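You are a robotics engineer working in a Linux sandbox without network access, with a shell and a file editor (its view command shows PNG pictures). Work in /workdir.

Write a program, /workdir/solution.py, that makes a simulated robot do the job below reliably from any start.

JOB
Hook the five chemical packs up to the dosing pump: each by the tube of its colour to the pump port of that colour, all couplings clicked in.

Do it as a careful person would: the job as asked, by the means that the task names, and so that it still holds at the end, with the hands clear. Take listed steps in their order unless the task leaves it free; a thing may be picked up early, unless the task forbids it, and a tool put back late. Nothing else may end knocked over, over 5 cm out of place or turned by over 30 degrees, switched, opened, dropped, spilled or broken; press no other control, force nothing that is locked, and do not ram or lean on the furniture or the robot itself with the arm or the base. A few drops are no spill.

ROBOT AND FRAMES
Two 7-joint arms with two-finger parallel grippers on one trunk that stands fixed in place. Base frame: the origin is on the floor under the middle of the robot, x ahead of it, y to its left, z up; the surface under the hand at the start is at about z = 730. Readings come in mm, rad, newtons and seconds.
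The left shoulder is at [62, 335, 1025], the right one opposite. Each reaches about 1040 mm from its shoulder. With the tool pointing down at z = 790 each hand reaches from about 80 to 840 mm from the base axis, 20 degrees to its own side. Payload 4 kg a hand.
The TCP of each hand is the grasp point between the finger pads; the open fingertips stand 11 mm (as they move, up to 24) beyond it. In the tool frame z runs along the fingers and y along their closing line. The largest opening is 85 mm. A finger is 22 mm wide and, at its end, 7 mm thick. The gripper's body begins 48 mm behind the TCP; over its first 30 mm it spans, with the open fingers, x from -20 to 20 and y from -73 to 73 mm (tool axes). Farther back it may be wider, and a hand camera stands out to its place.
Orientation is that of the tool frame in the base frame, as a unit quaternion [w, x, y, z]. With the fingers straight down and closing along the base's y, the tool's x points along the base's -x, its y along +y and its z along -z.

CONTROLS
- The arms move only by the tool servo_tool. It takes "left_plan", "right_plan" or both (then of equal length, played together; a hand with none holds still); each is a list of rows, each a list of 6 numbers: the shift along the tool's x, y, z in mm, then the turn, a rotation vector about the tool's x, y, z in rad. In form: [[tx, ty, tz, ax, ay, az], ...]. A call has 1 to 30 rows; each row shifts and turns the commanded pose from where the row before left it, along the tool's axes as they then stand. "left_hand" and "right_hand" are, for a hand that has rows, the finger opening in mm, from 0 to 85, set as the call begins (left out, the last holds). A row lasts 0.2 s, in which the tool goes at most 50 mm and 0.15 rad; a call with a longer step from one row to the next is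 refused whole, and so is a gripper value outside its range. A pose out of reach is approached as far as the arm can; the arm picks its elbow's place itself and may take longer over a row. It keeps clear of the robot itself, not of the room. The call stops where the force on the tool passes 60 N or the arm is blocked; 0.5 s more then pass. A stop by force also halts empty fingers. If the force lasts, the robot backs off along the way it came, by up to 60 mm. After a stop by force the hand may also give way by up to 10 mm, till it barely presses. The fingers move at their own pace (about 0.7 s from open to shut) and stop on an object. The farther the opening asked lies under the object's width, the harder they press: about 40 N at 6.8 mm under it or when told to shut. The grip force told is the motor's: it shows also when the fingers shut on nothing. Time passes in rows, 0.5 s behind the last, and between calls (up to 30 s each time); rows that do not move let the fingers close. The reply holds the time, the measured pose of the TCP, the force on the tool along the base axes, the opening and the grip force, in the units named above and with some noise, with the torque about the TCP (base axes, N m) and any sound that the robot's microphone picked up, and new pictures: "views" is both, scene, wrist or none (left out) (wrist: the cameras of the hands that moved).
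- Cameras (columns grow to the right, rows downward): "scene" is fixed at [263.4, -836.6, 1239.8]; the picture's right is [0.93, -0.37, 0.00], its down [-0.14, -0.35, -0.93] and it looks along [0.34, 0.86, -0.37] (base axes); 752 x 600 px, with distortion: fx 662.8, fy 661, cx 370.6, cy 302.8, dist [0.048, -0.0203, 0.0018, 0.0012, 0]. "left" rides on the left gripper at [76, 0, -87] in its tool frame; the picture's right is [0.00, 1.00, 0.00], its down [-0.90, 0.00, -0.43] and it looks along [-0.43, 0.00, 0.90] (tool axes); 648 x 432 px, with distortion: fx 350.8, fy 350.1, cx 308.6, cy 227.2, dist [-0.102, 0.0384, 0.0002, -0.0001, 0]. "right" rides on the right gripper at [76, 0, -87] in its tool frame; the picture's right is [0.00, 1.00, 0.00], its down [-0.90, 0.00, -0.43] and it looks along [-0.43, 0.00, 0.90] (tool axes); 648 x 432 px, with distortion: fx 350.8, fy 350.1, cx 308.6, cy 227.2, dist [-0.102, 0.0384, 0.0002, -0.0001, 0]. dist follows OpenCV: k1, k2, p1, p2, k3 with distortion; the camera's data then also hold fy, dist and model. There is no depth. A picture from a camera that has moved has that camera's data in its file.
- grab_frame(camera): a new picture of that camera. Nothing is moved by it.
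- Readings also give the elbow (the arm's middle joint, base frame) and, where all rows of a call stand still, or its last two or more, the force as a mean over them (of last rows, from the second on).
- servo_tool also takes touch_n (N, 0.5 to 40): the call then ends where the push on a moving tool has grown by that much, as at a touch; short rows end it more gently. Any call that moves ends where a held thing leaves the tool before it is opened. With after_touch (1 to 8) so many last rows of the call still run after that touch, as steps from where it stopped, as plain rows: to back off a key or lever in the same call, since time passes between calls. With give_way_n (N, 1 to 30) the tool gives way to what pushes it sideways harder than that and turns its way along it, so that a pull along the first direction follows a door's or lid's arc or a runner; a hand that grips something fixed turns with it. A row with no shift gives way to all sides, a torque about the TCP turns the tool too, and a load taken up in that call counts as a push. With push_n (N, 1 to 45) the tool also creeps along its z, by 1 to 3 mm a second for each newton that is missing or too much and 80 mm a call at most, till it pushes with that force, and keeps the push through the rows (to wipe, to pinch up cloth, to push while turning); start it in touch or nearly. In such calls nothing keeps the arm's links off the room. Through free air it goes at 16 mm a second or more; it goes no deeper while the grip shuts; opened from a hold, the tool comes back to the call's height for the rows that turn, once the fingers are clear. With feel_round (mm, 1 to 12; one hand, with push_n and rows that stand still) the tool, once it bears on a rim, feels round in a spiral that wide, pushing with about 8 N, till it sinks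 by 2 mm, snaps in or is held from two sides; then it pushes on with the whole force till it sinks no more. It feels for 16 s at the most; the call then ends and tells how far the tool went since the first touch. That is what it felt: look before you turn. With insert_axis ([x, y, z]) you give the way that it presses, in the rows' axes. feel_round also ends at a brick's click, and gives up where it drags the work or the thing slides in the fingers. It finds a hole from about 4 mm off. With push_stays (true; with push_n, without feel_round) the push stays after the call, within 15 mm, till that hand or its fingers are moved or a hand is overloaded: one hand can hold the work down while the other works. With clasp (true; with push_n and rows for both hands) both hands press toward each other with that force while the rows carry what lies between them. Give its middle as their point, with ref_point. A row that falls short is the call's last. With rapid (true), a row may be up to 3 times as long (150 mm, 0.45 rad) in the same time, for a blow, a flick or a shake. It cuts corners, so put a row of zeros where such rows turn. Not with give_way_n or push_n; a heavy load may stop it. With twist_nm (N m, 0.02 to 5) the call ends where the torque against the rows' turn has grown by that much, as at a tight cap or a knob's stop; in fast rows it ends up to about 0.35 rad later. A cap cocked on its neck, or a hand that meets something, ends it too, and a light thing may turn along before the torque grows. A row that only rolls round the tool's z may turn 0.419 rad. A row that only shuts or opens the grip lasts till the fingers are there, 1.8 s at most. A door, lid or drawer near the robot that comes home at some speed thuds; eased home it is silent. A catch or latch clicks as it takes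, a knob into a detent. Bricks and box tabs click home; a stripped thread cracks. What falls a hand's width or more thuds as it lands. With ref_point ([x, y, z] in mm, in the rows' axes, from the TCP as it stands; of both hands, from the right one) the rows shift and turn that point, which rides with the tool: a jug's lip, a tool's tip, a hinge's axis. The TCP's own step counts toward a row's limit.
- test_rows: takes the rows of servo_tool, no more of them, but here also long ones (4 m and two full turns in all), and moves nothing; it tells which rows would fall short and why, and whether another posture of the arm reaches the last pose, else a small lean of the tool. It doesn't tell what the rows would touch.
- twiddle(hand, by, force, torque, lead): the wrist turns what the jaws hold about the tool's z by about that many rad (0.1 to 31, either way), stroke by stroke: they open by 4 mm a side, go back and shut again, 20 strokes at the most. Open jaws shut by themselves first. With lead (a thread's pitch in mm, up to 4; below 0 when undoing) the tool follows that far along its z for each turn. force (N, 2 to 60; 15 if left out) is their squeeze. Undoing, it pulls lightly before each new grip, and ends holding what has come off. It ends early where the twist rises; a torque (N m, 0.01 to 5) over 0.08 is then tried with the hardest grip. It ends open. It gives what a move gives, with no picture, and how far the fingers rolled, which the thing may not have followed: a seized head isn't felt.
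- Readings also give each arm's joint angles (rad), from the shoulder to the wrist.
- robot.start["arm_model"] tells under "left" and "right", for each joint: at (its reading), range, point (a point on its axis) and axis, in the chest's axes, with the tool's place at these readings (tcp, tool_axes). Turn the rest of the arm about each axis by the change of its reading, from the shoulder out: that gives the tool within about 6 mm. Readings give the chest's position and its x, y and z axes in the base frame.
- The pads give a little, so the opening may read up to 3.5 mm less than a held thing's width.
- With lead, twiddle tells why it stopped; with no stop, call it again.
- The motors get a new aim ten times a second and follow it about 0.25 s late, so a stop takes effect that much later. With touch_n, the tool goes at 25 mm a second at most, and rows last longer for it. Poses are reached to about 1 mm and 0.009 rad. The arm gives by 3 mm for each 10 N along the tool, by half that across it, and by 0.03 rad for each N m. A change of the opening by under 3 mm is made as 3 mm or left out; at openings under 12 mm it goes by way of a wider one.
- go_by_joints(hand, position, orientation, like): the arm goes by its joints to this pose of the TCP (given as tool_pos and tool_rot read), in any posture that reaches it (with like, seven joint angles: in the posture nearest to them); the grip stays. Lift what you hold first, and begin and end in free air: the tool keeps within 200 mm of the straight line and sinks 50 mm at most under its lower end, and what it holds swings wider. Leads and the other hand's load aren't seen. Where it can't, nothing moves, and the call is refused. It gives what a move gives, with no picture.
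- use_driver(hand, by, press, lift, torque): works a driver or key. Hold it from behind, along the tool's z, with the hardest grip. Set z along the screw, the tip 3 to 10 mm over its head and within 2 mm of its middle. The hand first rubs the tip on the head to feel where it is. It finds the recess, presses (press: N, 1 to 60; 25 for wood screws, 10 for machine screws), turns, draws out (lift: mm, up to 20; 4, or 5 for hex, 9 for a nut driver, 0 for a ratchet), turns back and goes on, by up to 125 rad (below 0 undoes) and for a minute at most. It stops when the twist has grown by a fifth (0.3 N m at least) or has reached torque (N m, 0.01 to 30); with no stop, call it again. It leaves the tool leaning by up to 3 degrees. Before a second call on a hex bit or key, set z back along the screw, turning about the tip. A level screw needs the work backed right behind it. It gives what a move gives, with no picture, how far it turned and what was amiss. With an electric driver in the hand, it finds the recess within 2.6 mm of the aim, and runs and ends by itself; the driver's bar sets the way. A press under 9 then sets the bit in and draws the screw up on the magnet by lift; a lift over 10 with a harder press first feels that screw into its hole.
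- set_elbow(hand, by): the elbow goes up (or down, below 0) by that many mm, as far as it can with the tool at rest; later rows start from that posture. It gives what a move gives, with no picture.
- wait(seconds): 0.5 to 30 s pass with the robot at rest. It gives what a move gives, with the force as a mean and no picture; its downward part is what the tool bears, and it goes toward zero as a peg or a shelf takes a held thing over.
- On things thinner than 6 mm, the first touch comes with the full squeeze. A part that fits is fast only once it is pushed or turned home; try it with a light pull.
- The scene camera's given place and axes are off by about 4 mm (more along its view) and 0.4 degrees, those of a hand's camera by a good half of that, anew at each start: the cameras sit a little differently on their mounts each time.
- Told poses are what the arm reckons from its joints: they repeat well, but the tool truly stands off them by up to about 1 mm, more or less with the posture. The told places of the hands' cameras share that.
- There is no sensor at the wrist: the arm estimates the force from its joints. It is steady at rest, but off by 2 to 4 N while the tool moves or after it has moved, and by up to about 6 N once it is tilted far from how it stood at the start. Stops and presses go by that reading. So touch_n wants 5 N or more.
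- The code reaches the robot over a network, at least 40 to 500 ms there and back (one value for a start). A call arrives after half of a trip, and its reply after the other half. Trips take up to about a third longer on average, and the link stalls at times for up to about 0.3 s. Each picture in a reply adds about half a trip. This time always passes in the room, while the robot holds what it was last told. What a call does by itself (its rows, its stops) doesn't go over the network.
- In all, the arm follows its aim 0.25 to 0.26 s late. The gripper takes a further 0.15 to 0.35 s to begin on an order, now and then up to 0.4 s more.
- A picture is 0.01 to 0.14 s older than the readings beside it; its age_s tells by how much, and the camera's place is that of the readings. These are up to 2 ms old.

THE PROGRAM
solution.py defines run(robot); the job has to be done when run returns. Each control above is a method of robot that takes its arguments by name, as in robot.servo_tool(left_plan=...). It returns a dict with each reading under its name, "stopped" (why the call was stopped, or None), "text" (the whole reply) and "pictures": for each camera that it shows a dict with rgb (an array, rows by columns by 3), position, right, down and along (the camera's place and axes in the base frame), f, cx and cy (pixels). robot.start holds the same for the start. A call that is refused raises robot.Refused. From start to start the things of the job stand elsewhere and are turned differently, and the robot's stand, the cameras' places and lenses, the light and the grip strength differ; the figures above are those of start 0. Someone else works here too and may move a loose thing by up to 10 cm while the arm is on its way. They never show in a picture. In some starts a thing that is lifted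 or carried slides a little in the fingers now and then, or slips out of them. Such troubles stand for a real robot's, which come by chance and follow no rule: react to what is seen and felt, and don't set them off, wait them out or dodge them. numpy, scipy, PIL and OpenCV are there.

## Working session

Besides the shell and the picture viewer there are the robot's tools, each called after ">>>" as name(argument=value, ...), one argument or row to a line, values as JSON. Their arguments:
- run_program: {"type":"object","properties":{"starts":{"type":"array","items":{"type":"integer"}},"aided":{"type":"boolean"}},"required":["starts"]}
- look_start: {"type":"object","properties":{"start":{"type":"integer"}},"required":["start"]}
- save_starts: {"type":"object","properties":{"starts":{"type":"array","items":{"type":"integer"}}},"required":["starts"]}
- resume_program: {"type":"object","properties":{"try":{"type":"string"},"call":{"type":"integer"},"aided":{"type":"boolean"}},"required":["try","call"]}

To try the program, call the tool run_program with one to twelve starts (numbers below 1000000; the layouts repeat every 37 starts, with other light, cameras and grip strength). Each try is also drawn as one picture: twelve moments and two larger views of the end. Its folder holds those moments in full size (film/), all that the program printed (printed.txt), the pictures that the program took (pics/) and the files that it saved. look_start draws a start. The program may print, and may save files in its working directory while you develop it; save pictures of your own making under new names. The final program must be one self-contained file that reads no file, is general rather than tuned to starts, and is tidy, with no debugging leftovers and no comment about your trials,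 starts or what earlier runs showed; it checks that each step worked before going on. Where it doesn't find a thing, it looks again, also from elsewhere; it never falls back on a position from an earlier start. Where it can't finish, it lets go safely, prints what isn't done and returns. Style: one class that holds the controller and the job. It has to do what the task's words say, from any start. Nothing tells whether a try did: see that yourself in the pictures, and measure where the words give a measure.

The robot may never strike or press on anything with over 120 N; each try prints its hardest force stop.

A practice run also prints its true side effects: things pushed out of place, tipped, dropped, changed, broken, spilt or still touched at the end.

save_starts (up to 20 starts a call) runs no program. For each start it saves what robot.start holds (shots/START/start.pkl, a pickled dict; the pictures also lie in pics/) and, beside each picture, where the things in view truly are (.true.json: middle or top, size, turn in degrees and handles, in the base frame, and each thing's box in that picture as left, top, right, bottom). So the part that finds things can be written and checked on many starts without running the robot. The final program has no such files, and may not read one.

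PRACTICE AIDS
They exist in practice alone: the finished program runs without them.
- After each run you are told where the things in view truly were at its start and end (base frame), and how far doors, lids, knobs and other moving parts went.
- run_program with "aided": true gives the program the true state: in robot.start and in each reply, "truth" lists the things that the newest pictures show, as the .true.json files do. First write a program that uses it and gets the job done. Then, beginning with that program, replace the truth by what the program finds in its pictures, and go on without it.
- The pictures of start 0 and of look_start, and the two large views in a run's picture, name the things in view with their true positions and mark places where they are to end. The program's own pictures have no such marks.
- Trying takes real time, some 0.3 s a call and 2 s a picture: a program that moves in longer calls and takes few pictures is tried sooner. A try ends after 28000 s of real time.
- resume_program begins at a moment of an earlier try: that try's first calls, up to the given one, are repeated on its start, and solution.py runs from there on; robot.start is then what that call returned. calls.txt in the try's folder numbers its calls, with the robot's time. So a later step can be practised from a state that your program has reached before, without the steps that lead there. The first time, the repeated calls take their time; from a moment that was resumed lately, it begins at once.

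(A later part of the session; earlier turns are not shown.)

```bash
cd /workdir && cat dev/p1_see.py dev/p2_move.py
```

```text
    # ------------------------------------------------------------------ pictures

    def pose(self, hand):
        w, x, y, z = self.state[hand + "_tool_rot"]
        return np.array(self.state[hand + "_tool_pos"], float), Rotation.from_quat([x, y, z, w]).as_matrix()

    def width(self, hand):
        return self.state[hand + "_gripper_width"]

    def look(self, hand):
        return self.read(hand, self.robot.grab_frame(camera=hand)["pictures"][hand])

    def read(self, hand, picture):
        """A hand camera's picture, balanced on the grey table and split into the five colours."""
        rgb = cv2.GaussianBlur(picture["rgb"].astype(np.float32), (0, 0), 0.5)
        some = rgb[::4, ::4].reshape(-1, 3)
        grey = some[(some.max(1) > 70) & (some.min(1) > 0.7 * some.max(1))]
        if len(grey):
            rgb /= np.median(grey, 0)
        hue, saturation, value = cv2.split(cv2.cvtColor(rgb, cv2.COLOR_RGB2HSV))
        vivid = ramp(saturation, 0.15, 0.55) * ramp(saturation * value, 0.04, 0.10)
        tints = {name: vivid * ramp(np.abs((hue - middle + 180) % 360 - 180), spread + 6, spread - 4)
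                 for name, (middle, spread) in HUES.items()}
        tcp, tool = self.pose(hand)
        left, _, right = np.linalg.svd(np.array([picture["right"], picture["down"], picture["along"]], float))
        view = Record(hand=hand, tcp=tcp, tool=tool, axes=left @ right, dist=np.array(picture["dist"], float),
                      pos=np.array(picture["position"], float),
                      lens=np.array([[picture["f"], 0, picture["cx"]], [0, picture["fy"], picture["cy"]], [0, 0, 1]]),
                      value=value, saturation=saturation, tints=tints, tinted=sum(tints.values()))
        view = mounted(view, self.mount[hand])
        view.clear = self.unhidden(view, self.width(hand))
        return view

    @staticmethod
    def unhidden(view, opening):
        """Mask of the pixels that the hand's own fingers leave free."""
        mask = np.ones(view.value.shape, np.float32)
        inner, tip = opening / 2, FINGER_TIP - 13.0 * (opening / 85.0) ** 2.5
        pad = ((tip, 11.5, inner, inner + 8), (tip - 14, 11.5, inner, inner + 16), (tip - 45, 11.5, inner, inner + 20))
        links = ((tip - 38, 20.0, inner + 2, inner + 30), (-60.0, 20.0, max(inner - 4, 9.0), 80.0))
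        for side, part in itertools.product((-1, 1), (pad, links)):
            corners = np.array([(x, side * y, z) for z, half, *ys in part for x in (-half, half) for y in ys])
            paint(mask, project(view, view.tcp + corners @ view.tool.T), 0)
        return mask

    # ------------------------------------------------------------------ ports

    def fit_port(self, view, colour, pos):
        """Fits a port's ring to the picture. Gives the port's place and the misfit."""
        blur = 1.3 * np.linalg.norm(pos - view.pos) / view.lens[0, 0]
        inward = heading(self.yaw)
        rows, columns = pixels_within(view, project(view, prism(pos, inward, ((0.0, RING_RADIUS + 5.0),))))
        seen = view.tints[colour][rows, columns]
        weight = view.clear[rows, columns] * ramp(view.tinted[rows, columns] - seen, 0.5, 0.2)
        if weight.sum() < 100:
            return pos, 1.0
        lines = rays(view, np.c_[columns, rows])
        lines /= np.maximum(lines @ inward, 1e-3)[:, None]

        def misses(shift):
            middle = pos + (*shift, 0.0) - view.pos
            radius = np.linalg.norm(lines * (middle @ inward) - middle, axis=1)
            ring = (np.tanh((radius - DISC_RADIUS) / blur) - np.tanh((radius - RING_RADIUS) / blur)) / 2
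            return (ring - seen) * weight

        fit = least_squares(misses, (0.0, 0.0), loss="soft_l1", f_scale=0.3, max_nfev=20)
        return pos + (*fit.x, 0.0), np.abs(fit.fun).sum() / weight.sum()

    def find_ports(self, view):
        """Notes and gives every open port that the picture shows: a dark spot in white in a coloured ring."""
        found = {}
        smooth = cv2.GaussianBlur(view.value, (0, 0), 0.8)
        dip = cv2.GaussianBlur(cv2.morphologyEx(smooth, cv2.MORPH_BLACKHAT, np.ones((19, 19))), (0, 0), 1.5)
        rows, columns = np.nonzero((dip == cv2.dilate(dip, np.ones((5, 5)))) & (dip > 0.12) & (view.tinted < 0.6))
        if not len(rows):
            return found
        spots = at_height(view, np.c_[columns, rows], PORT_HEIGHT)
        spots = spots[np.linalg.norm(spots - view.pos, axis=1) < 750]
        if not len(spots):
            return found
        angles = np.arange(12) * np.pi / 6
        circle = np.c_[0 * angles, np.cos(angles), np.sin(angles)]
        ring, disc, rim = (project(view, spots[:, None] + radius * circle) for radius in (13.8, 6.0, 22.0))
        inside = sample(view.clear, ring).mean(1) > 0.95
        for colour, tint in view.tints.items():
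            match = sample(tint, ring).mean(1) - sample(tint, disc).mean(1) - sample(tint, rim).mean(1)
            for spot in spots[inside & (match > 0.4)]:
                pos, misfit = self.fit_port(view, colour, spot)
                key = self.name_port(view, colour, pos) if misfit < 0.15 else None
                if key:
                    self.note_port(key, pos, np.linalg.norm(pos - view.pos))
                    found[key] = pos
        self.plugged -= set(found)
        return found

    def name_port(self, view, colour, pos):
        """Which port a sighting is: a known one near it, else the pack's if the box has the ring's colour."""
        for key, port in self.ports.items():
            if key[0] == colour and np.linalg.norm(pos - port.pos) < 130.0:
                return key
        border = project(view, pos + patch((-35, 35), (-15, 0, 15)) @ [heading(self.yaw + np.pi / 2), UP])
        shown = sample(view.clear, border) > 0.9
        if shown.sum() < 2:
            return None
        key = colour, "pack" if sample(view.tints[colour], border)[shown].mean() > 0.4 else "pump"
        return key if key not in self.ports or self.ports[key].distance > np.linalg.norm(pos - view.pos) + 100.0 else None

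    def find_hole(self, view, port):
        """Corrects a port's place by its dark hole, seen from close by."""
        pos = port.pos
        for _ in range(3):
            rows, columns = pixels_within(view, project(view, prism(pos, heading(self.yaw), ((0.0, 6.5),))))
            value = view.value[rows, columns]
            if len(value) < 30 or value.min() > 0.4 * value.max():
                return False
            dark = ramp(value, 0.6 * np.percentile(value, 75), 0.3 * np.percentile(value, 75))
            pos = at_height(view, np.c_[columns, rows].T @ dark / dark.sum(), PORT_HEIGHT)[0]
        across = heading(self.yaw + np.pi / 2)
        port.pos = port.pos + across * ((pos - port.pos) @ across)
        return True

    def note_port(self, key, pos, distance):
        """Keeps the nearest sighting of a port, or a new one if the box has moved."""
        old = self.ports.get(key)
        moved = old is not None and np.linalg.norm(pos - old.pos) > 4.0 + 0.02 * distance
        if old is None or moved or distance < max(1.2 * old.distance, 300.0):
            self.ports[key] = Record(pos=pos, distance=distance)

    def follow_plugged(self, view):
        """Finds the plugged ports again by ring, body, white boot and tube, in case a box was pulled forward."""
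        angles = np.arange(5) * np.pi / 4
        arch = np.c_[0 * angles, np.cos(angles), np.sin(angles)]
        body, boot, stub = (np.array([(-back, side * top, top) for back in backs for side in (-0.4, 0.4)])
                            for backs, top in (((6, 13, 20), 7.0), ((28, 31), 4.0), ((39, 43), 2.0)))
        white = ramp(view.saturation, 0.35, 0.2) * ramp(view.value, 0.6, 1.0) * view.clear
        for key in self.plugged:
            port, own = self.ports[key], view.tints[key[0]] * view.clear
            spots = port.pos + patch(range(-110, 31, 2), range(-44, 45, 2)) @ np.eye(3)[:2]
            terms = ((own, 13.8 * arch, 1.0), (own, 22.0 * arch, -1.0), (own, body, 1.0), (white - own, boot, 1.0),
                     (own, stub, 0.5))
            match = np.max([sum(gain * sample(layer, project(view, spots[:, None] + part @ turn("z", yaw).T)).mean(1)
                                for layer, part, gain in terms) for yaw in (-0.25, 0.0, 0.25)], 0)
            pos = spots[match > match.max() - 0.15].mean(0)
            if match.max() > 3.0 and abs(pos[0] - port.pos[0]) > 10.0:
                port.pos = pos

    def ports_of(self, key):
        """The ports of the box that has this one, from right to left."""
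        keys = [other for other in self.ports if other == key or other[1] == key[1] == "pump"]
        return sorted(keys, key=lambda other: self.ports[other].pos[1])

    def boxes(self):
        """The pump and the packs as (middle of the front at port height, heading, measures)."""
        found = [(port.pos, self.yaw, BOXES["pack"]) for (_, kind), port in self.ports.items() if kind == "pack"]
        row = np.array([port.pos for (_, kind), port in self.ports.items() if kind == "pump"])
        if len(row) > 1:
            found.append((row.mean(0), row_heading(row), BOXES["pump"]))
        return found

    # ------------------------------------------------------------------ couplings

    def chart(self, view):
        """Lays a picture out on the map of the table."""
        clear = view.clear.copy()
        for front, yaw, (width, depth, height, _) in self.boxes():
            foot = placed(front, yaw, patch((-3, depth), (-width / 2 - 2, width / 2 + 2)))
            paint(clear, project(view, [(*xy, z) for xy in foot for z in (TABLE, TABLE + height)]), 0)
        for key in self.plugged:
            paint(clear, project(view, prism(self.ports[key].pos, heading(self.yaw), ((-38.0, 10.0), (0.0, 14.0)))), 0)
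        pixels = project(view, self.grid)
        seen = sample(clear, pixels)
        neutral = ramp(view.saturation, 0.3, 0.15)
        return Record(seen=seen > 0.9, steep=-unit(self.grid - view.pos)[..., 2],
                      tints={name: sample(tint, pixels) * seen for name, tint in view.tints.items()},
                      white=sample(neutral * ramp(view.value, 0.9, 1.25), pixels) * seen,
                      bare=sample(neutral * ramp(view.value, 0.3, 0.5), pixels) * seen)

    @staticmethod
    def draw_coupling(view, pixels, centre, axis):
        """How much of each pixel is a coupling's body, its white boot and the first bit of its tube."""
        body, boot, stub = (coverage(project(view, prism(centre, axis, part)), pixels) for part in (BODY, BOOT, STUB))
        if (view.pos - centre) @ axis < BOOT[1][0]:
            return body * (1 - boot), boot * (1 - stub), stub
        return body, boot * (1 - body), stub * (1 - boot)

    def fit_coupling(self, views, colour, guess, stiffness=(1.5, 30.0)):
        """Fits a coupling's place, yaw and pitch to pictures. The stiffness holds it on the table, and level."""
        for _ in range(2):
            windows = []
            for view in views:
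                outline = prism(guess[:3], heading(*guess[3:]), ((-27.0, 8.0), (-12.0, 12.5), (17.0, 12.5)))
                rows, columns = pixels_within(view, project(view, outline))
                seen = view.tints[colour][rows, columns]
                weight = view.clear[rows, columns] * ramp(view.tinted[rows, columns] - seen, 0.4, 0.15)
                if weight.sum() < 60:
                    return None
                windows.append((view, np.c_[columns, rows].astype(float), seen, weight / math.sqrt(len(seen) / 600)))

            def misses(pose):
                errors = [[stiffness[0] * (pose[2] - resting(pose[4])), stiffness[1] * pose[4]]]
                for view, pixels, seen, weight in windows:
                    body, _, stub = self.draw_coupling(view, pixels, pose[:3], heading(*pose[3:]))
                    errors.append((np.maximum(body, stub) - seen) * weight)
                return np.concatenate(errors)

            guess = least_squares(misses, guess, x_scale=(1, 1, 1, 0.05, 0.05), loss="soft_l1", f_scale=0.3,
                                  max_nfev=12, xtol=1e-5, ftol=1e-3).x
        view, pixels, seen, weight = windows[-1]
        body, boot, stub = self.draw_coupling(view, pixels, guess[:3], heading(*guess[3:]))

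        def mean(values, part):
            return float((values * part * weight).sum() / ((part * weight).sum() + 1e-6))

        ground = 1 - np.clip(body + boot + stub, 0, 1)
        value, saturation, tinted = (sample(layer, pixels) for layer in (view.value, view.saturation, view.tinted))
        core = ramp(boot, 0.7, 0.9)
        score = (mean(ramp(seen, 0.3, 0.7), ramp(body, 0.6, 0.8)) - 0.8 * mean(seen, ramp(ground, 0.8, 1.0))
                 - mean(saturation, core) + 0.25 * ramp(mean(value, core) / (mean(value, ground) + 1e-6), 1.0, 1.5)
                 + 0.3 * ramp((tinted * stub).sum() / (stub.sum() + 1e-6), 0.0, 0.5))
        return Record(colour=colour, centre=guess[:3], yaw=wrap(guess[3]), pitch=guess[4], score=score, view=view,
                      steep=-unit(guess[:3] - view.pos)[2])

    def fit_closely(self, views, coupling):
        """Fits a coupling to two pictures, which also shows whether it lies on something."""
        closer = self.fit_coupling(views, coupling.colour, np.r_[coupling.centre, coupling.yaw, 0.0], (0.15, 2.0))
        if closer and closer.centre[2] < resting(closer.pitch) + 3.8:
            closer = self.fit_coupling(views, coupling.colour, np.r_[closer.centre, closer.yaw, closer.pitch], (15.0, 2.0))
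        if not closer or closer.score < 0.7 or np.linalg.norm((closer.centre - coupling.centre)[:2]) > 15:
            raise Setback("the coupling is not where it was")
        closer.pitch -= PITCH_BIAS
        if LEVEL[0] < closer.pitch < LEVEL[1]:
            closer.pitch = 0.0
        return closer

    @staticmethod
    def gauge(view, hold):
        """How a held coupling leans in the fingers, going by its foreshortening, and where its middle shows."""
        sight = hold.centre - (view.pos - view.tcp) @ view.tool
        across, steps = np.cross(unit(sight), (0.0, 1.0, 0.0)), np.arange(-25.0, 25.0, 0.1)

        def profile(layer, asides):
            points = hold.centre + steps[:, None] * across + np.array(asides)[:, None, None] * (0.0, 1.0, 0.0)
            return sample(layer, project(view, view.tcp + points @ view.tool.T)).mean(0)

        def edges(layer):
            values = profile(layer, np.linspace(-1.5, 1.5, 7))
            return np.roll(values, -6) - np.roll(values, 6)

        own = view.tints[hold.key[0]]
        colouring = edges(view.saturation)
        ending = np.sqrt(np.hypot(colouring, edges(np.log(view.value + 0.1))) + 0.5 * np.abs(edges(own)))
        foreign = 0.025 * np.cumsum(1.0 - profile(own, (-4.5, -3.5, 3.5, 4.5)))
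        leans, shifts = np.radians(np.arange(-40.0, 45.0, 0.25)), np.arange(-6.0, 6.1, 0.1)
        marks = [turn("y", leans[:, None]) @ (-along, 0.0, -above) for along, above in MARKS]
        nose, shoulder, tail = ((mark @ across / (1 + mark @ sight / (sight @ sight)))[:, None] + shifts for mark in marks)
        terms = ((ending, nose), (colouring, shoulder), (-colouring, tail), (-foreign, nose - 1.5), (foreign, nose - 5.0))
        match = sum(np.interp(where, steps, values) for values, where in terms) - 0.015 * shifts ** 2
        lean, shift = np.unravel_index(match.argmax(), match.shape)
        return leans[lean] + LEAN_BIAS, hold.centre + shifts[shift] * across

    def find_couplings(self, view, chart, colour, near=None):
        """The loose couplings of a colour in a picture, the clearest first."""
        own = chart.tints[colour]
        filled = np.maximum(own, 0.5 * sum(chart.tints.values()))
        blobs = (cv2.blur(filled, (9, 9)) > 0.6) & (cv2.blur(own, (15, 15)) > 0.25)
        blobs &= cv2.blur(chart.bare, (51, 51)) > 0.25
        if near is not None:
            blobs &= np.linalg.norm(self.grid[..., :2] - near[:2], axis=2) < 130
        spots = self.grid[blobs][::1 + blobs.sum() // 6000]
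        if not len(spots):
            return []
        body = patch(range(-9, 10, 3), (-5, -2.5, 0, 2.5, 5))
        boot = patch((-15.5, -17.5, -19.5), (-2, 0, 2))
        stub = patch((-27, -30, -33), (-1.5, 0, 1.5))
        around = np.vstack([patch(range(-18, 13, 6), (-12.5, 12.5)), patch((19, 22), (-6, 0, 6))])
        yaws = np.arange(32) * np.pi / 16
        terms = ((filled, body, 1.0), (own, body, 0.5), (own, boot, -0.7), (chart.white, boot, 0.5),
                 (filled, stub, 0.3), (own, around, -1.0))
        match = np.array([sum(gain * sample(layer, cells(placed(spots, yaw, part))).mean(1)
                              for layer, part, gain in terms) for yaw in yaws])
        best = match.max(0)
        found = []
        for _ in range(4):
            index = best.argmax()
            if best[index] < 1.05:
                break
            best[np.linalg.norm(spots - spots[index], axis=1) < 13] = 0
            likeliest = yaws[match[:, index].argmax()]
            for yaw in (likeliest, likeliest + np.pi):
                coupling = self.fit_coupling([view], colour, np.r_[spots[index, :2], LYING, yaw, 0.0])
                if coupling and coupling.score > 1.0:
                    found.append(coupling)
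                if not coupling or not 0.8 < coupling.score < 1.3:
                    break
        return self.distinct(sorted(found, key=lambda coupling: -coupling.score))

    @staticmethod
    def distinct(couplings):
        """Drops each sighting of a coupling but the first."""
        kept = []
        for coupling in couplings:
            coupling.boot = coupling.centre - 17.0 * heading(coupling.yaw)
            if all(np.linalg.norm(coupling.centre - other.centre) > 13 and np.linalg.norm(coupling.boot - other.boot) > 9
                   for other in kept):
                kept.append(coupling)
        return kept


    # ------------------------------------------------------------------ moving

    def servo(self, hand, rows, opening=None, **options):
        """Plays rows until they end or something stops them. Tells why it stopped, if it did."""
        if opening is not None:
            options[hand + "_hand"] = opening
        for first in range(0, len(rows), 30):
            self.state = self.robot.servo_tool(**{hand + "_plan": rows[first:first + 30]}, **options)
            self.heard += str(self.state.get("heard", ""))
            if self.state["stopped"]:
                break
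        return self.state["stopped"]

    def rows(self, hand, way, step):
        """Rows that take the tool straight from pose to pose."""
        pos, axes = self.pose(hand)
        rows = []
        for goal, goal_axes in way:
            spin = Rotation.from_matrix(axes.T @ goal_axes).as_rotvec()
            count = math.ceil(max(np.linalg.norm(goal - pos) / step, np.linalg.norm(spin) / 0.12, 1))
            for _ in range(count):
                rows.append([*((goal - pos) @ axes / count).tolist(), *(spin / count).tolist()])
                axes = axes @ Rotation.from_rotvec(spin / count).as_matrix()
            pos = goal
        return rows

    def move(self, hand, way, step=45.0, opening=None):
        """Moves through free air."""
        stop = self.servo(hand, self.rows(hand, way, step), opening)
        if stop or np.linalg.norm(self.pose(hand)[0] - way[-1][0]) > 15:
            raise Setback(stop or "the arm fell short")

    def feel(self, hand, way, force, step=2.0):
        """Moves slowly. Tells whether it met that force on the way."""
        return bool(self.servo(hand, self.rows(hand, way, step), touch_n=force))

    def set_fingers(self, hand, opening):
        self.servo(hand, [[0.0] * 6] * 4, opening)
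        return self.width(hand)

    def rest(self, hand):
        """Brings an empty hand to its place beside the work."""
        place, axes = REST * (1, SIDES[hand], 1), attitude(0.0, REST_TILT)
        if np.linalg.norm(self.pose(hand)[0] - place) > 15:
            self.servo(hand, self.rows(hand, [(place, axes)], 45.0))
        if np.abs(np.array(self.state[hand + "_joint angles"]) - REST_JOINTS).max() > 0.7:
            x, y, z, w = Rotation.from_matrix(axes).as_quat().tolist()
            try:
                self.state = self.robot.go_by_joints(hand=hand, position=place.tolist(), orientation=[w, x, y, z],
                                                     like=REST_JOINTS)
            except self.robot.Refused as refusal:
                print("The arm keeps its posture:", refusal)

    def overturned(self, hand):
        """Whether the elbow or the wrist has swung over to the side where the joints run out of room."""
        joints = self.state[hand + "_joint angles"]
        return max(joints[2], joints[5]) > 0.0

    def rest_both(self):
        for hand in sorted(SIDES, key=lambda hand: SIDES[hand] * self.pose(hand)[0][1]):
            self.rest(hand)

    def swing_elbow(self, hand):
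        """Swings the elbow out to where the joints have room both ways."""
        line = unit(self.wrist(hand, self.pose(hand)))
        elbow = np.array(self.state[hand + "_elbow"]) * (1, SIDES[hand], 1) - SHOULDER
        radius = np.linalg.norm(np.cross(line, elbow))
        rise = (elbow @ line) * line[2] + radius * math.hypot(*line[:2]) * math.cos(ELBOW_SWING) - elbow[2]
        if abs(rise) > 15.0:
            self.state = self.robot.set_elbow(hand=hand, by=float(rise))

    def withdraw(self, hand):
        """Takes an empty hand back along its fingers and up toward the lane, where a hooked tube goes slack."""
        pos, axes = self.pose(hand)
        if pos[2] < OVERHEAD - 10:
            lane = self.row()[0] - LANE
            pos, axes = backed((pos, axes), 110.0 - max(0.0, pos[2] - PORT_HEIGHT) if pos[0] > lane else 30.0)
            goals = [(np.array([min(pos[0] + ahead, lane), pos[1], OVERHEAD]), axes) for ahead in (70.0, 0.0)]
            self.move(hand, [(pos, axes), goals[not self.reaches(hand, goals[0])]], 30.0)

    @staticmethod
    def wrist(hand, pose):
        """The way from the shoulder to the wrist, as if of the left arm."""
        return (pose[0] - HAND_LENGTH * pose[1][:, 2]) * (1, SIDES[hand], 1) - SHOULDER

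    def reaches(self, hand, *poses):
        return all(WRIST_REACH[0] < np.linalg.norm(self.wrist(hand, pose)) < WRIST_REACH[1] for pose in poses)

    def poised(self, hand, place, lead=(0.0, 0.0, 0.0)):
        """A pose high over the table in which the arm is not stretched out and the upper arm not upright.

        The lead goes from the place to the fingers, in the tool frame.
        """
        def strain(choice):
            x, y, z = self.wrist(hand, choice[0])
            return (2.0 * max(0.0, math.hypot(x, y, z) - 660.0) + max(0.0, 350.0 - math.hypot(x, y, max(0.0, z - UPPER_ARM)))
                    + 30.0 * choice[1] + 17.0 * abs(choice[2] - HIGH_TILT))

        choices = [(attitude(-SIDES[hand] * yaw, tilt), yaw, tilt) for yaw, tilt in HIGH_ATTITUDES]
        return min((((place + axes @ lead, axes), yaw, tilt) for axes, yaw, tilt in choices), key=strain)[0]

    def clearance(self, *poses):
        """How far the hand keeps from the boxes and the plugged couplings."""
        balls = np.vstack([pos + HAND_BALLS[:, :3] @ axes.T for pos, axes in poses])
        gaps = [np.full(len(balls), 100.0)]
        for front, yaw, (width, depth, height, knobs) in self.boxes():
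            local = (balls - front) @ turn("z", yaw)
            top = TABLE + height - PORT_HEIGHT
            for low, high in (((0, -width / 2, -top), (depth, width / 2, top)), ((-knobs, -width / 2, 40), (0, width / 2, 90))):
                gaps.append(np.linalg.norm(local - np.clip(local, low, high), axis=1))
        for key, out in itertools.product(self.plugged, (12.0, 30.0)):
            gaps.append(np.linalg.norm(balls - self.ports[key].pos + out * heading(self.yaw), axis=1) - 9.0)
        return (np.min(gaps, 0) - np.tile(HAND_BALLS[:, 3], len(poses))).min()
```

```bash
cd /workdir && sed -n 1,300p dev/p3_job.py
```

```text
    # ------------------------------------------------------------------ looking around

    def row(self):
        """The x of the boxes' fronts and the y of the pump; until they are seen, straight ahead."""
        pump = [port.pos for (_, kind), port in self.ports.items() if kind == "pump"]
        if not pump:
            return 650.0, 0.0
        return np.percentile([port.pos[0] for port in self.ports.values()], 75), np.mean(pump, 0)[1]

    def view_row(self, hand, aside, yaw, tilt, distance):
        """A picture of the ports on the hand's side of the pump."""
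        face, middle = self.row()
        axes = attitude(math.radians(yaw) * SIDES[hand], math.radians(tilt))
        self.move(hand, [backed((np.array([face, middle + SIDES[hand] * aside, PORT_HEIGHT]), axes), distance)], opening=85)
        return self.look(hand)

    def calibrate(self, hand):
        """Finds how a camera sits on its mount by seeing the same ports from several sides."""
        self.mount[hand], views, sightings = np.zeros(6), [], []
        for stand in ROW_VIEWS:
            views.append(self.view_row(hand, *stand))
            sightings += [(views[-1], key, pos) for key, pos in self.find_ports(views[-1]).items()]
        places = {key: pos[:2] for _, key, pos in sightings}

        def misses(guess):
            place = dict(zip(places, guess[6:].reshape(-1, 2)))
            errors = [project(mounted(view, guess[:6]), (*place[key], PORT_HEIGHT)) - project(view, pos)
                      for view, key, pos in sightings]
            return np.concatenate([*errors, 0.5 * guess[:6] / MOUNT_PLAY])

        self.mount[hand] = least_squares(misses, np.concatenate([np.zeros(6), *places.values()]),
                                         x_scale="jac", loss="soft_l1").x[:6]
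        for key in places:
            del self.ports[key]
        for view in views:
            self.find_ports(mounted(view, self.mount[hand]))

    def open_ports(self, colour):
        """The ports of a colour that still want a coupling, from right to left."""
        keys = [key for key in self.ports if key[0] == colour and key not in self.plugged]
        return sorted(keys, key=lambda key: self.ports[key].pos[1])

    def inspect(self):
        """Looks along the row for ports that stand open and boxes that stand out."""
        for hand in SIDES:
            self.rest(OTHER[hand])
            for stand in CHECK_VIEWS:
                view = self.view_row(hand, *stand)
                self.find_ports(view)
                self.follow_plugged(view)

    def survey(self, shift):
        """Maps the table from above with both cameras. Gives the loose couplings."""
        face, middle = self.row()
        views = []
        for hand in sorted(SIDES, key=lambda hand: SIDES[hand] * self.pose(hand)[0][1]):
            if self.overturned(hand):
                self.rest(hand)
            place = np.array([face - 190 + shift[0], middle + SIDES[hand] * (240 + shift[1]), 1055])
            self.move(hand, [(place, attitude(0.0, math.radians(-3)))], opening=85)
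            views.append(self.look(hand))
            self.find_ports(views[-1])
            self.follow_plugged(views[-1])
        charts = [self.chart(view) for view in views]
        self.bare = np.maximum(*(chart.bare for chart in charts))
        first = charts[0].steep * charts[0].seen > charts[1].steep * charts[1].seen
        self.tints = {colour: np.where(first, *(chart.tints[colour] for chart in charts)) for colour in HUES}
        loose = []
        for colour in HUES:
            wanted = len(self.open_ports(colour))
            if wanted:
                found = [each for view, chart in zip(views, charts) for each in self.find_couplings(view, chart, colour)]
                found = self.distinct(sorted(found, key=lambda coupling: -coupling.score - coupling.steep))
                loose += sorted(found, key=lambda coupling: -coupling.score)[:wanted]
        return loose

    def look_closer(self, hold):
        """Finds a coupling again from just above the place to be taken, following it if it has been moved."""
        hand, coupling, point = hold.hand, hold.coupling, hold.point
        for _ in range(3):
            x = min(0.75 * point[0] + 0.25 * coupling.centre[0], self.row()[0] - 30)
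            poses = [(np.array([x - back, point[1] + SIDES[hand] * aside, OVERHEAD]), attitude(0.0, REST_TILT))
                     for back, aside in ((20, 0), (30, 30), (40, 60), (50, 100))]
            self.move(hand, [next((pose for pose in poses if self.reaches(hand, pose)), poses[-1])], opening=85)
            self.swing_elbow(hand)
            view = self.look(hand)
            self.find_ports(view)
            found = self.find_couplings(view, self.chart(view), coupling.colour, coupling.centre)
            if not found:
                break
            before, coupling = coupling, min(found, key=lambda other: np.linalg.norm(other.centre - coupling.centre))
            point = coupling.centre
            if np.linalg.norm(coupling.centre - before.centre) < 25:
                return coupling
        raise Setback("the coupling is not where it was")

    # ------------------------------------------------------------------ choosing

    @staticmethod
    def follow_tube(coupling):
        """Places and headings along the tube behind a coupling, 10 mm apart."""
        view, yaw = coupling.view, coupling.yaw
        point = np.r_[(coupling.centre - 25.0 * heading(yaw))[:2], TABLE + 4.5]
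        trail = []
        for _ in range(18):
            yaws = yaw + np.linspace(-0.45, 0.45, 19)
            ahead = point - np.arange(4, 18, 2)[:, None] * np.array([heading(each) for each in yaws])[:, None]
            pixels = project(view, ahead)
            match = (sample(view.tints[coupling.colour], pixels) + sample(view.tinted, pixels)).mean(1) / 2
            best = (match - 0.3 * (yaws - yaw) ** 2).argmax()
            if match[best] < 0.35:
                break
            yaw = yaws[best]
            point = point - 10.0 * heading(yaw)
            trail.append((point, yaw))
        return [(point, (yaw + next_yaw) / 2) for (point, yaw), (_, next_yaw) in zip(trail, trail[1:])]

    @staticmethod
    def finger_pose(point, yaw, tilt):
        """The tool's pose with the fingertips round a point and just clear of what it lies on."""
        axes = attitude(yaw, tilt)
        tip = np.r_[point[:2], max(TABLE, point[2] - 10.0) + 1.2 + FINGER_HALF_WIDTH * math.sin(tilt)]
        return tip - FINGER_TIP * axes[:, 2], axes

    def holds(self, hand, coupling):
        """The ways to get at a coupling, each with a cost.

        Only a tilted hold on its body can plug it in. An upright hold on its body or its tube moves it.
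        """
        view, axis = coupling.view, heading(coupling.yaw, coupling.pitch)
        others = view.tinted.copy()
        paint(others, project(view, prism(coupling.centre, axis, ((-24.0, 6.0), (-13.5, 10.0), (13.5, 10.0)))), 0)
        trail = self.follow_tube(coupling)
        ways = [(kind, coupling.centre + along * axis, coupling.yaw, -along, cost + extra)
                for along, extra in ((-3.5, 0.0), (-7.0, 0.5)) for kind, cost in (("tilted", 0.0), ("upright", 3.0))]
        ways += [("tube", *trail[index], 35.0 + 10.0 * index, 4.0 + 0.1 * index) for index in range(1, len(trail))]
        knots = np.array([coupling.centre + 12.0 * axis, coupling.centre - 25.0 * axis] + [point for point, _ in trail])
        lengths = np.r_[-12.0, 25.0 + 10.0 * np.arange(len(knots) - 1)]
        steps = np.arange(-12.0, lengths[-1], 2.0)
        line = project(view, np.array([np.interp(steps, lengths, values) for values in knots.T]).T)
        covered = ramp(sample(view.tinted - view.tints[coupling.colour], line), 0.3, 0.7)
        found = []
        for (kind, point, yaw, length, cost), flip in itertools.product(ways, (0.0, np.pi)):
            tilt, yaw = TILT * (kind == "tilted"), wrap(yaw + flip)
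            if (flip and tilt) or abs(yaw) > WRIST_TURN:
                continue
            pose = self.finger_pose(point, yaw, tilt)
            swept = [backed(pose, back) for back in (0.0, 30.0, 60.0, 110.0)]
            if not self.reaches(hand, *swept) or self.clearance(*swept) < 3.0:
                continue
            width = TUBE_WIDTH if kind == "tube" else BODY_WIDTH
            burden = covered @ ramp(np.abs(steps - length), 65.0, 15.0)
            for gap, extra in ((6.5, 0.0), (4.5, 0.2), (2.8, 0.6)):
                across = np.linspace(width / 2 + 3.0, width / 2 + gap + FINGER_THICKNESS + 0.5, 8)
                spots = placed(point, yaw, patch(np.linspace(-12.0, 12.0, 9), np.r_[-across, across]))
                pixels = project(view, np.c_[spots, np.full(len(spots), TABLE + 6.0)])
                crowding = sample(others, pixels).mean() + 0.2 * (1 - sample(view.clear, pixels).mean())
                found.append(Record(hand=hand, coupling=coupling, kind=kind, point=point, yaw=yaw, tilt=tilt, pose=pose,
                                    length=length, width=width, opening=width + 2 * gap,
                                    cost=cost + extra + 60.0 * crowding + 2.5 * burden + 0.2 * abs(yaw) + flip / 3))
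        return found

    def serves(self, hand, key):
        """Whether a hand reaches a port."""
        port, axes = self.ports[key], attitude(self.yaw, TILT)
        return self.reaches(hand, *((port.pos + shift - FINGER_TIP * axes[:, 2], axes) for shift in ((10, 0, 0), (-90, 0, 50))))

    def best_hold(self, hand, coupling, key):
        """The cheapest hold, counting against each how often its kind has been tried here."""
        holds, serves = self.holds(hand, coupling), self.serves(hand, key)
        for hold in holds:
            hold.key, hold.direct = key, hold.kind == "tilted" and serves
            hold.cost += (0.0 if serves else 3.0) + 2.5 * self.tried_on(coupling).count(hold.kind)
        return min(holds, key=lambda hold: hold.cost, default=None)

    def tried_on(self, coupling):
        """The kinds of hold that have failed on a coupling where it lies."""
        return [old.kind for old in self.tried if old.coupling.colour == coupling.colour
                and np.linalg.norm(old.coupling.centre - coupling.centre) < 30]

    def lies_under(self, lower, upper):
        """How surely one tube passes under another: it shows as a thin line before and behind it."""
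        thin = cv2.morphologyEx(self.tints[lower], cv2.MORPH_TOPHAT, np.ones((9, 9)))
        lower_near, upper_near, bare = (cv2.blur(layer, (21, 21)) for layer in (thin, self.tints[upper], self.bare))
        spots = self.grid[(self.tints[upper] > 0.4) & (lower_near > 0.02) & (upper_near > 0.06) & (bare > 0.4)]
        if not len(spots):
            return 0.0
        bridged = []
        for yaw, gap in itertools.product(np.arange(24) * np.pi / 24, (4, 8, 14, 22)):
            line = cells(placed(spots, yaw, patch(range(-gap - 10, gap + 11, 2), (0,))))
            own, other = sample(thin, line), sample(self.tints[upper], line)
            bridged.append(own[:, [0, 2, 4, -5, -3, -1]].min(1) * ((own + other)[:, 5:-5].mean(1) > 0.55))
        return min(math.sqrt(ramp(np.max(bridged, 0), 0.3, 0.6).sum() / 10.0), 2.0)

    def burial(self, colour, coupling):
        """How likely the tube of a colour is to cover a coupling once it hangs from both its ports."""
        ends = [port.pos for key, port in self.ports.items() if key[0] == colour]
        share = np.linspace(0.0, 1.0, 41)[:, None]
        sag = np.interp(abs(share - 0.5), (0.0, 0.1, 0.47, 0.5), (215.0, 200.0, 70.0, 30.0))
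        loop = ends[0] + share * (ends[-1] - ends[0]) - sag * (1, 0, 0)
        gaps = [np.linalg.norm((loop - coupling.centre + back * heading(coupling.yaw))[:, :2], axis=1).min()
                for back in (5.0, 90.0)]
        return np.exp(-(np.array(gaps) / 45.0) ** 2) @ (0.7, 0.25)

    def order_costs(self, loose):
        """For each tube, the least trouble from here on if it is the next one. Worst is a tube with no free end."""
        tubes = {colour: [each for each in loose if each.colour == colour] for colour in HUES}
        tubes = {colour: ends for colour, ends in tubes.items() if ends}
        pairs = list(itertools.permutations(tubes, 2))
        under = {pair: self.lies_under(*pair) for pair in pairs}
        spared = {(first, later): np.array([1.0 - self.burial(first, end) for end in tubes[later]]) for first, later in pairs}
        costs = {}
        for order in itertools.permutations(tubes):
            total = 10.0 * sum(under[pair] for pair in itertools.combinations(order, 2))
            for index, later in enumerate(order):
                free = np.array([1.0 - end.hindrance for end in tubes[later]])
                covered = 1.0 - math.prod((spared[first, later] for first in order[:index]), start=free)
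                total += 5.0 * covered.sum() + 20.0 * covered.prod()
            costs[order[0]] = min(total, costs.get(order[0], np.inf))
        return costs

    def choose(self, loose):
        """The next hold: on a free coupling, sparing the other tubes, and with its own tube's bend."""
        choices = []
        for coupling in loose:
            keys = self.open_ports(coupling.colour)
            mates = [other for other in loose if other.colour == coupling.colour and other is not coupling]
            leftmost = any((coupling.centre - mate.centre) @ heading(coupling.yaw + np.pi / 2) > 0 for mate in mates)
            twist = {key: 1.0 * (bool(mates) and key != keys[leftmost]) for key in keys}
            coupling.hindrance = 0.7
            for hand in SIDES:
                key = min(keys, key=lambda key: twist[key] + 3.0 * (not self.serves(hand, key)))
                hold = self.best_hold(hand, coupling, key)
                if hold:
                    hold.bend = (-1.0 if leftmost else 1.0) * bool(mates)
                    coupling.hindrance = min(coupling.hindrance, 0.7 * ramp(hold.cost, 1.0, 4.5))
                    cost = hold.cost + twist[key] + sum(1.5 for old in self.tried[-4:] if old.coupling.colour == key[0])
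                    choices.append((cost - 0.001 * SIDES[hand] * (self.ports[key].pos[1] + coupling.centre[1]), hold))
        if not choices:
            raise Setback("no loose coupling is in sight and in reach")
        order = self.order_costs(loose)
        begin = {colour: (8.0 + cost - min(order.values())) * (len(self.open_ports(colour)) > 1)
                 for colour, cost in order.items()}
        return min(choices, key=lambda choice: choice[0] + begin[choice[1].key[0]])[1]

    def spots(self, key, spread, near, any_hand=False):
        """Places where a coupling could lie and be taken to its port, the barest and nearest first."""
        free = cv2.GaussianBlur(np.maximum(self.bare, self.tints[key[0]]), (0, 0), spread / CELL)
        face, middle = self.row()
        spots = np.array([(face - back, middle + aside, LYING) for back in range(90, 280, 10) for aside in range(-360, 430, 10)])
        costs = -spread * 1.6 * sample(free, cells(spots)) + 0.006 * np.linalg.norm(spots - near, axis=1)
        takers = [hand for hand in SIDES if any_hand or self.serves(hand, key)]
        for spot in spots[costs.argsort()]:
            pos, axes = self.finger_pose(spot, 0.0, TILT)
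            poses = [backed((pos + (10, aside, 0), axes), distance) for aside in (-40, 40) for distance in (0, 110)]
            if any(self.reaches(hand, *poses) for hand in takers):
                yield spot

    def free_spot(self, hold):
        """The pose in which to lay a held coupling on bare table. A loose tube is not taken far by the tube itself."""
        coupling = hold.coupling
        anchors = [self.ports[other].pos for other in self.plugged if other[0] == coupling.colour]
        yaw = np.clip(hold.yaw - coupling.yaw, -WRIST_TURN, WRIST_TURN)
        lead = turn("z", yaw - hold.yaw) @ (hold.point - coupling.centre)
        nearby = hold.kind == "tube" and not anchors
        near = coupling.centre if nearby else (coupling.centre + self.ports[hold.key].pos) / 2
        for spot in self.spots(hold.key, 20.0, near, nearby):
            pose = self.finger_pose((spot + lead) * (1, 1, 0), yaw, hold.tilt)
            if (np.linalg.norm(spot - coupling.centre) > 45.0 and self.reaches(hold.hand, pose, backed(pose, 110.0))
                    and self.clearance(pose) > 15.0 and all(np.linalg.norm(spot - anchor) < TUBE_SPAN for anchor in anchors)):
                return pose
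        raise Setback("there is no free place on the table")

    def landing(self, hold, home):
        """The pose from which to let the free end of a tube down, given where its held end is to go."""
        key = next(key for key in self.open_ports(hold.key[0]) if key != hold.key)
        port = self.ports[key]
        side = np.sign(port.pos[1] - self.ports[hold.key].pos[1])
        lead = np.array([HANG_LEAD, -HANG_BOW * hold.bend, HANG_RISE]) @ attitude(0.0, hold.tilt)
        for spot in self.spots(key, 28.0, port.pos - (130.0, 40.0 * side, 0.0)):
            if side * (spot - home)[1] > 70.0 and np.linalg.norm(spot - home) < TUBE_SPAN - 50.0:
                pose = self.poised(hold.hand, np.r_[spot[:2], HANG_HEIGHT], lead)
                if self.reaches(hold.hand, (pose[0] + 25.0 * UP, pose[1])):
                    hold.spot = spot
                    return pose
        raise Setback("there is no place for the tube's other end")

    # ------------------------------------------------------------------ handling

    def square_up(self, key):
        """Pushes a box against the rail behind it, with a fingertip on either side of its middle port."""
        keys = self.ports_of(key)
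        ports = [self.ports[each] for each in keys]
        y = ports[len(ports) // 2].pos[1]
        hand = "left" if y > 0 else "right"
        axes = attitude(self.yaw, TILT)
        corner = axes @ (-FINGER_HALF_WIDTH, 0.0, FINGER_TIP - 2.5)
        start, end = ((np.array([x, y, PORT_HEIGHT + 12.0]) - corner, axes)
                      for x in (min(port.pos[0] for port in ports) - 20.0, self.row()[0] + 30.0))
```

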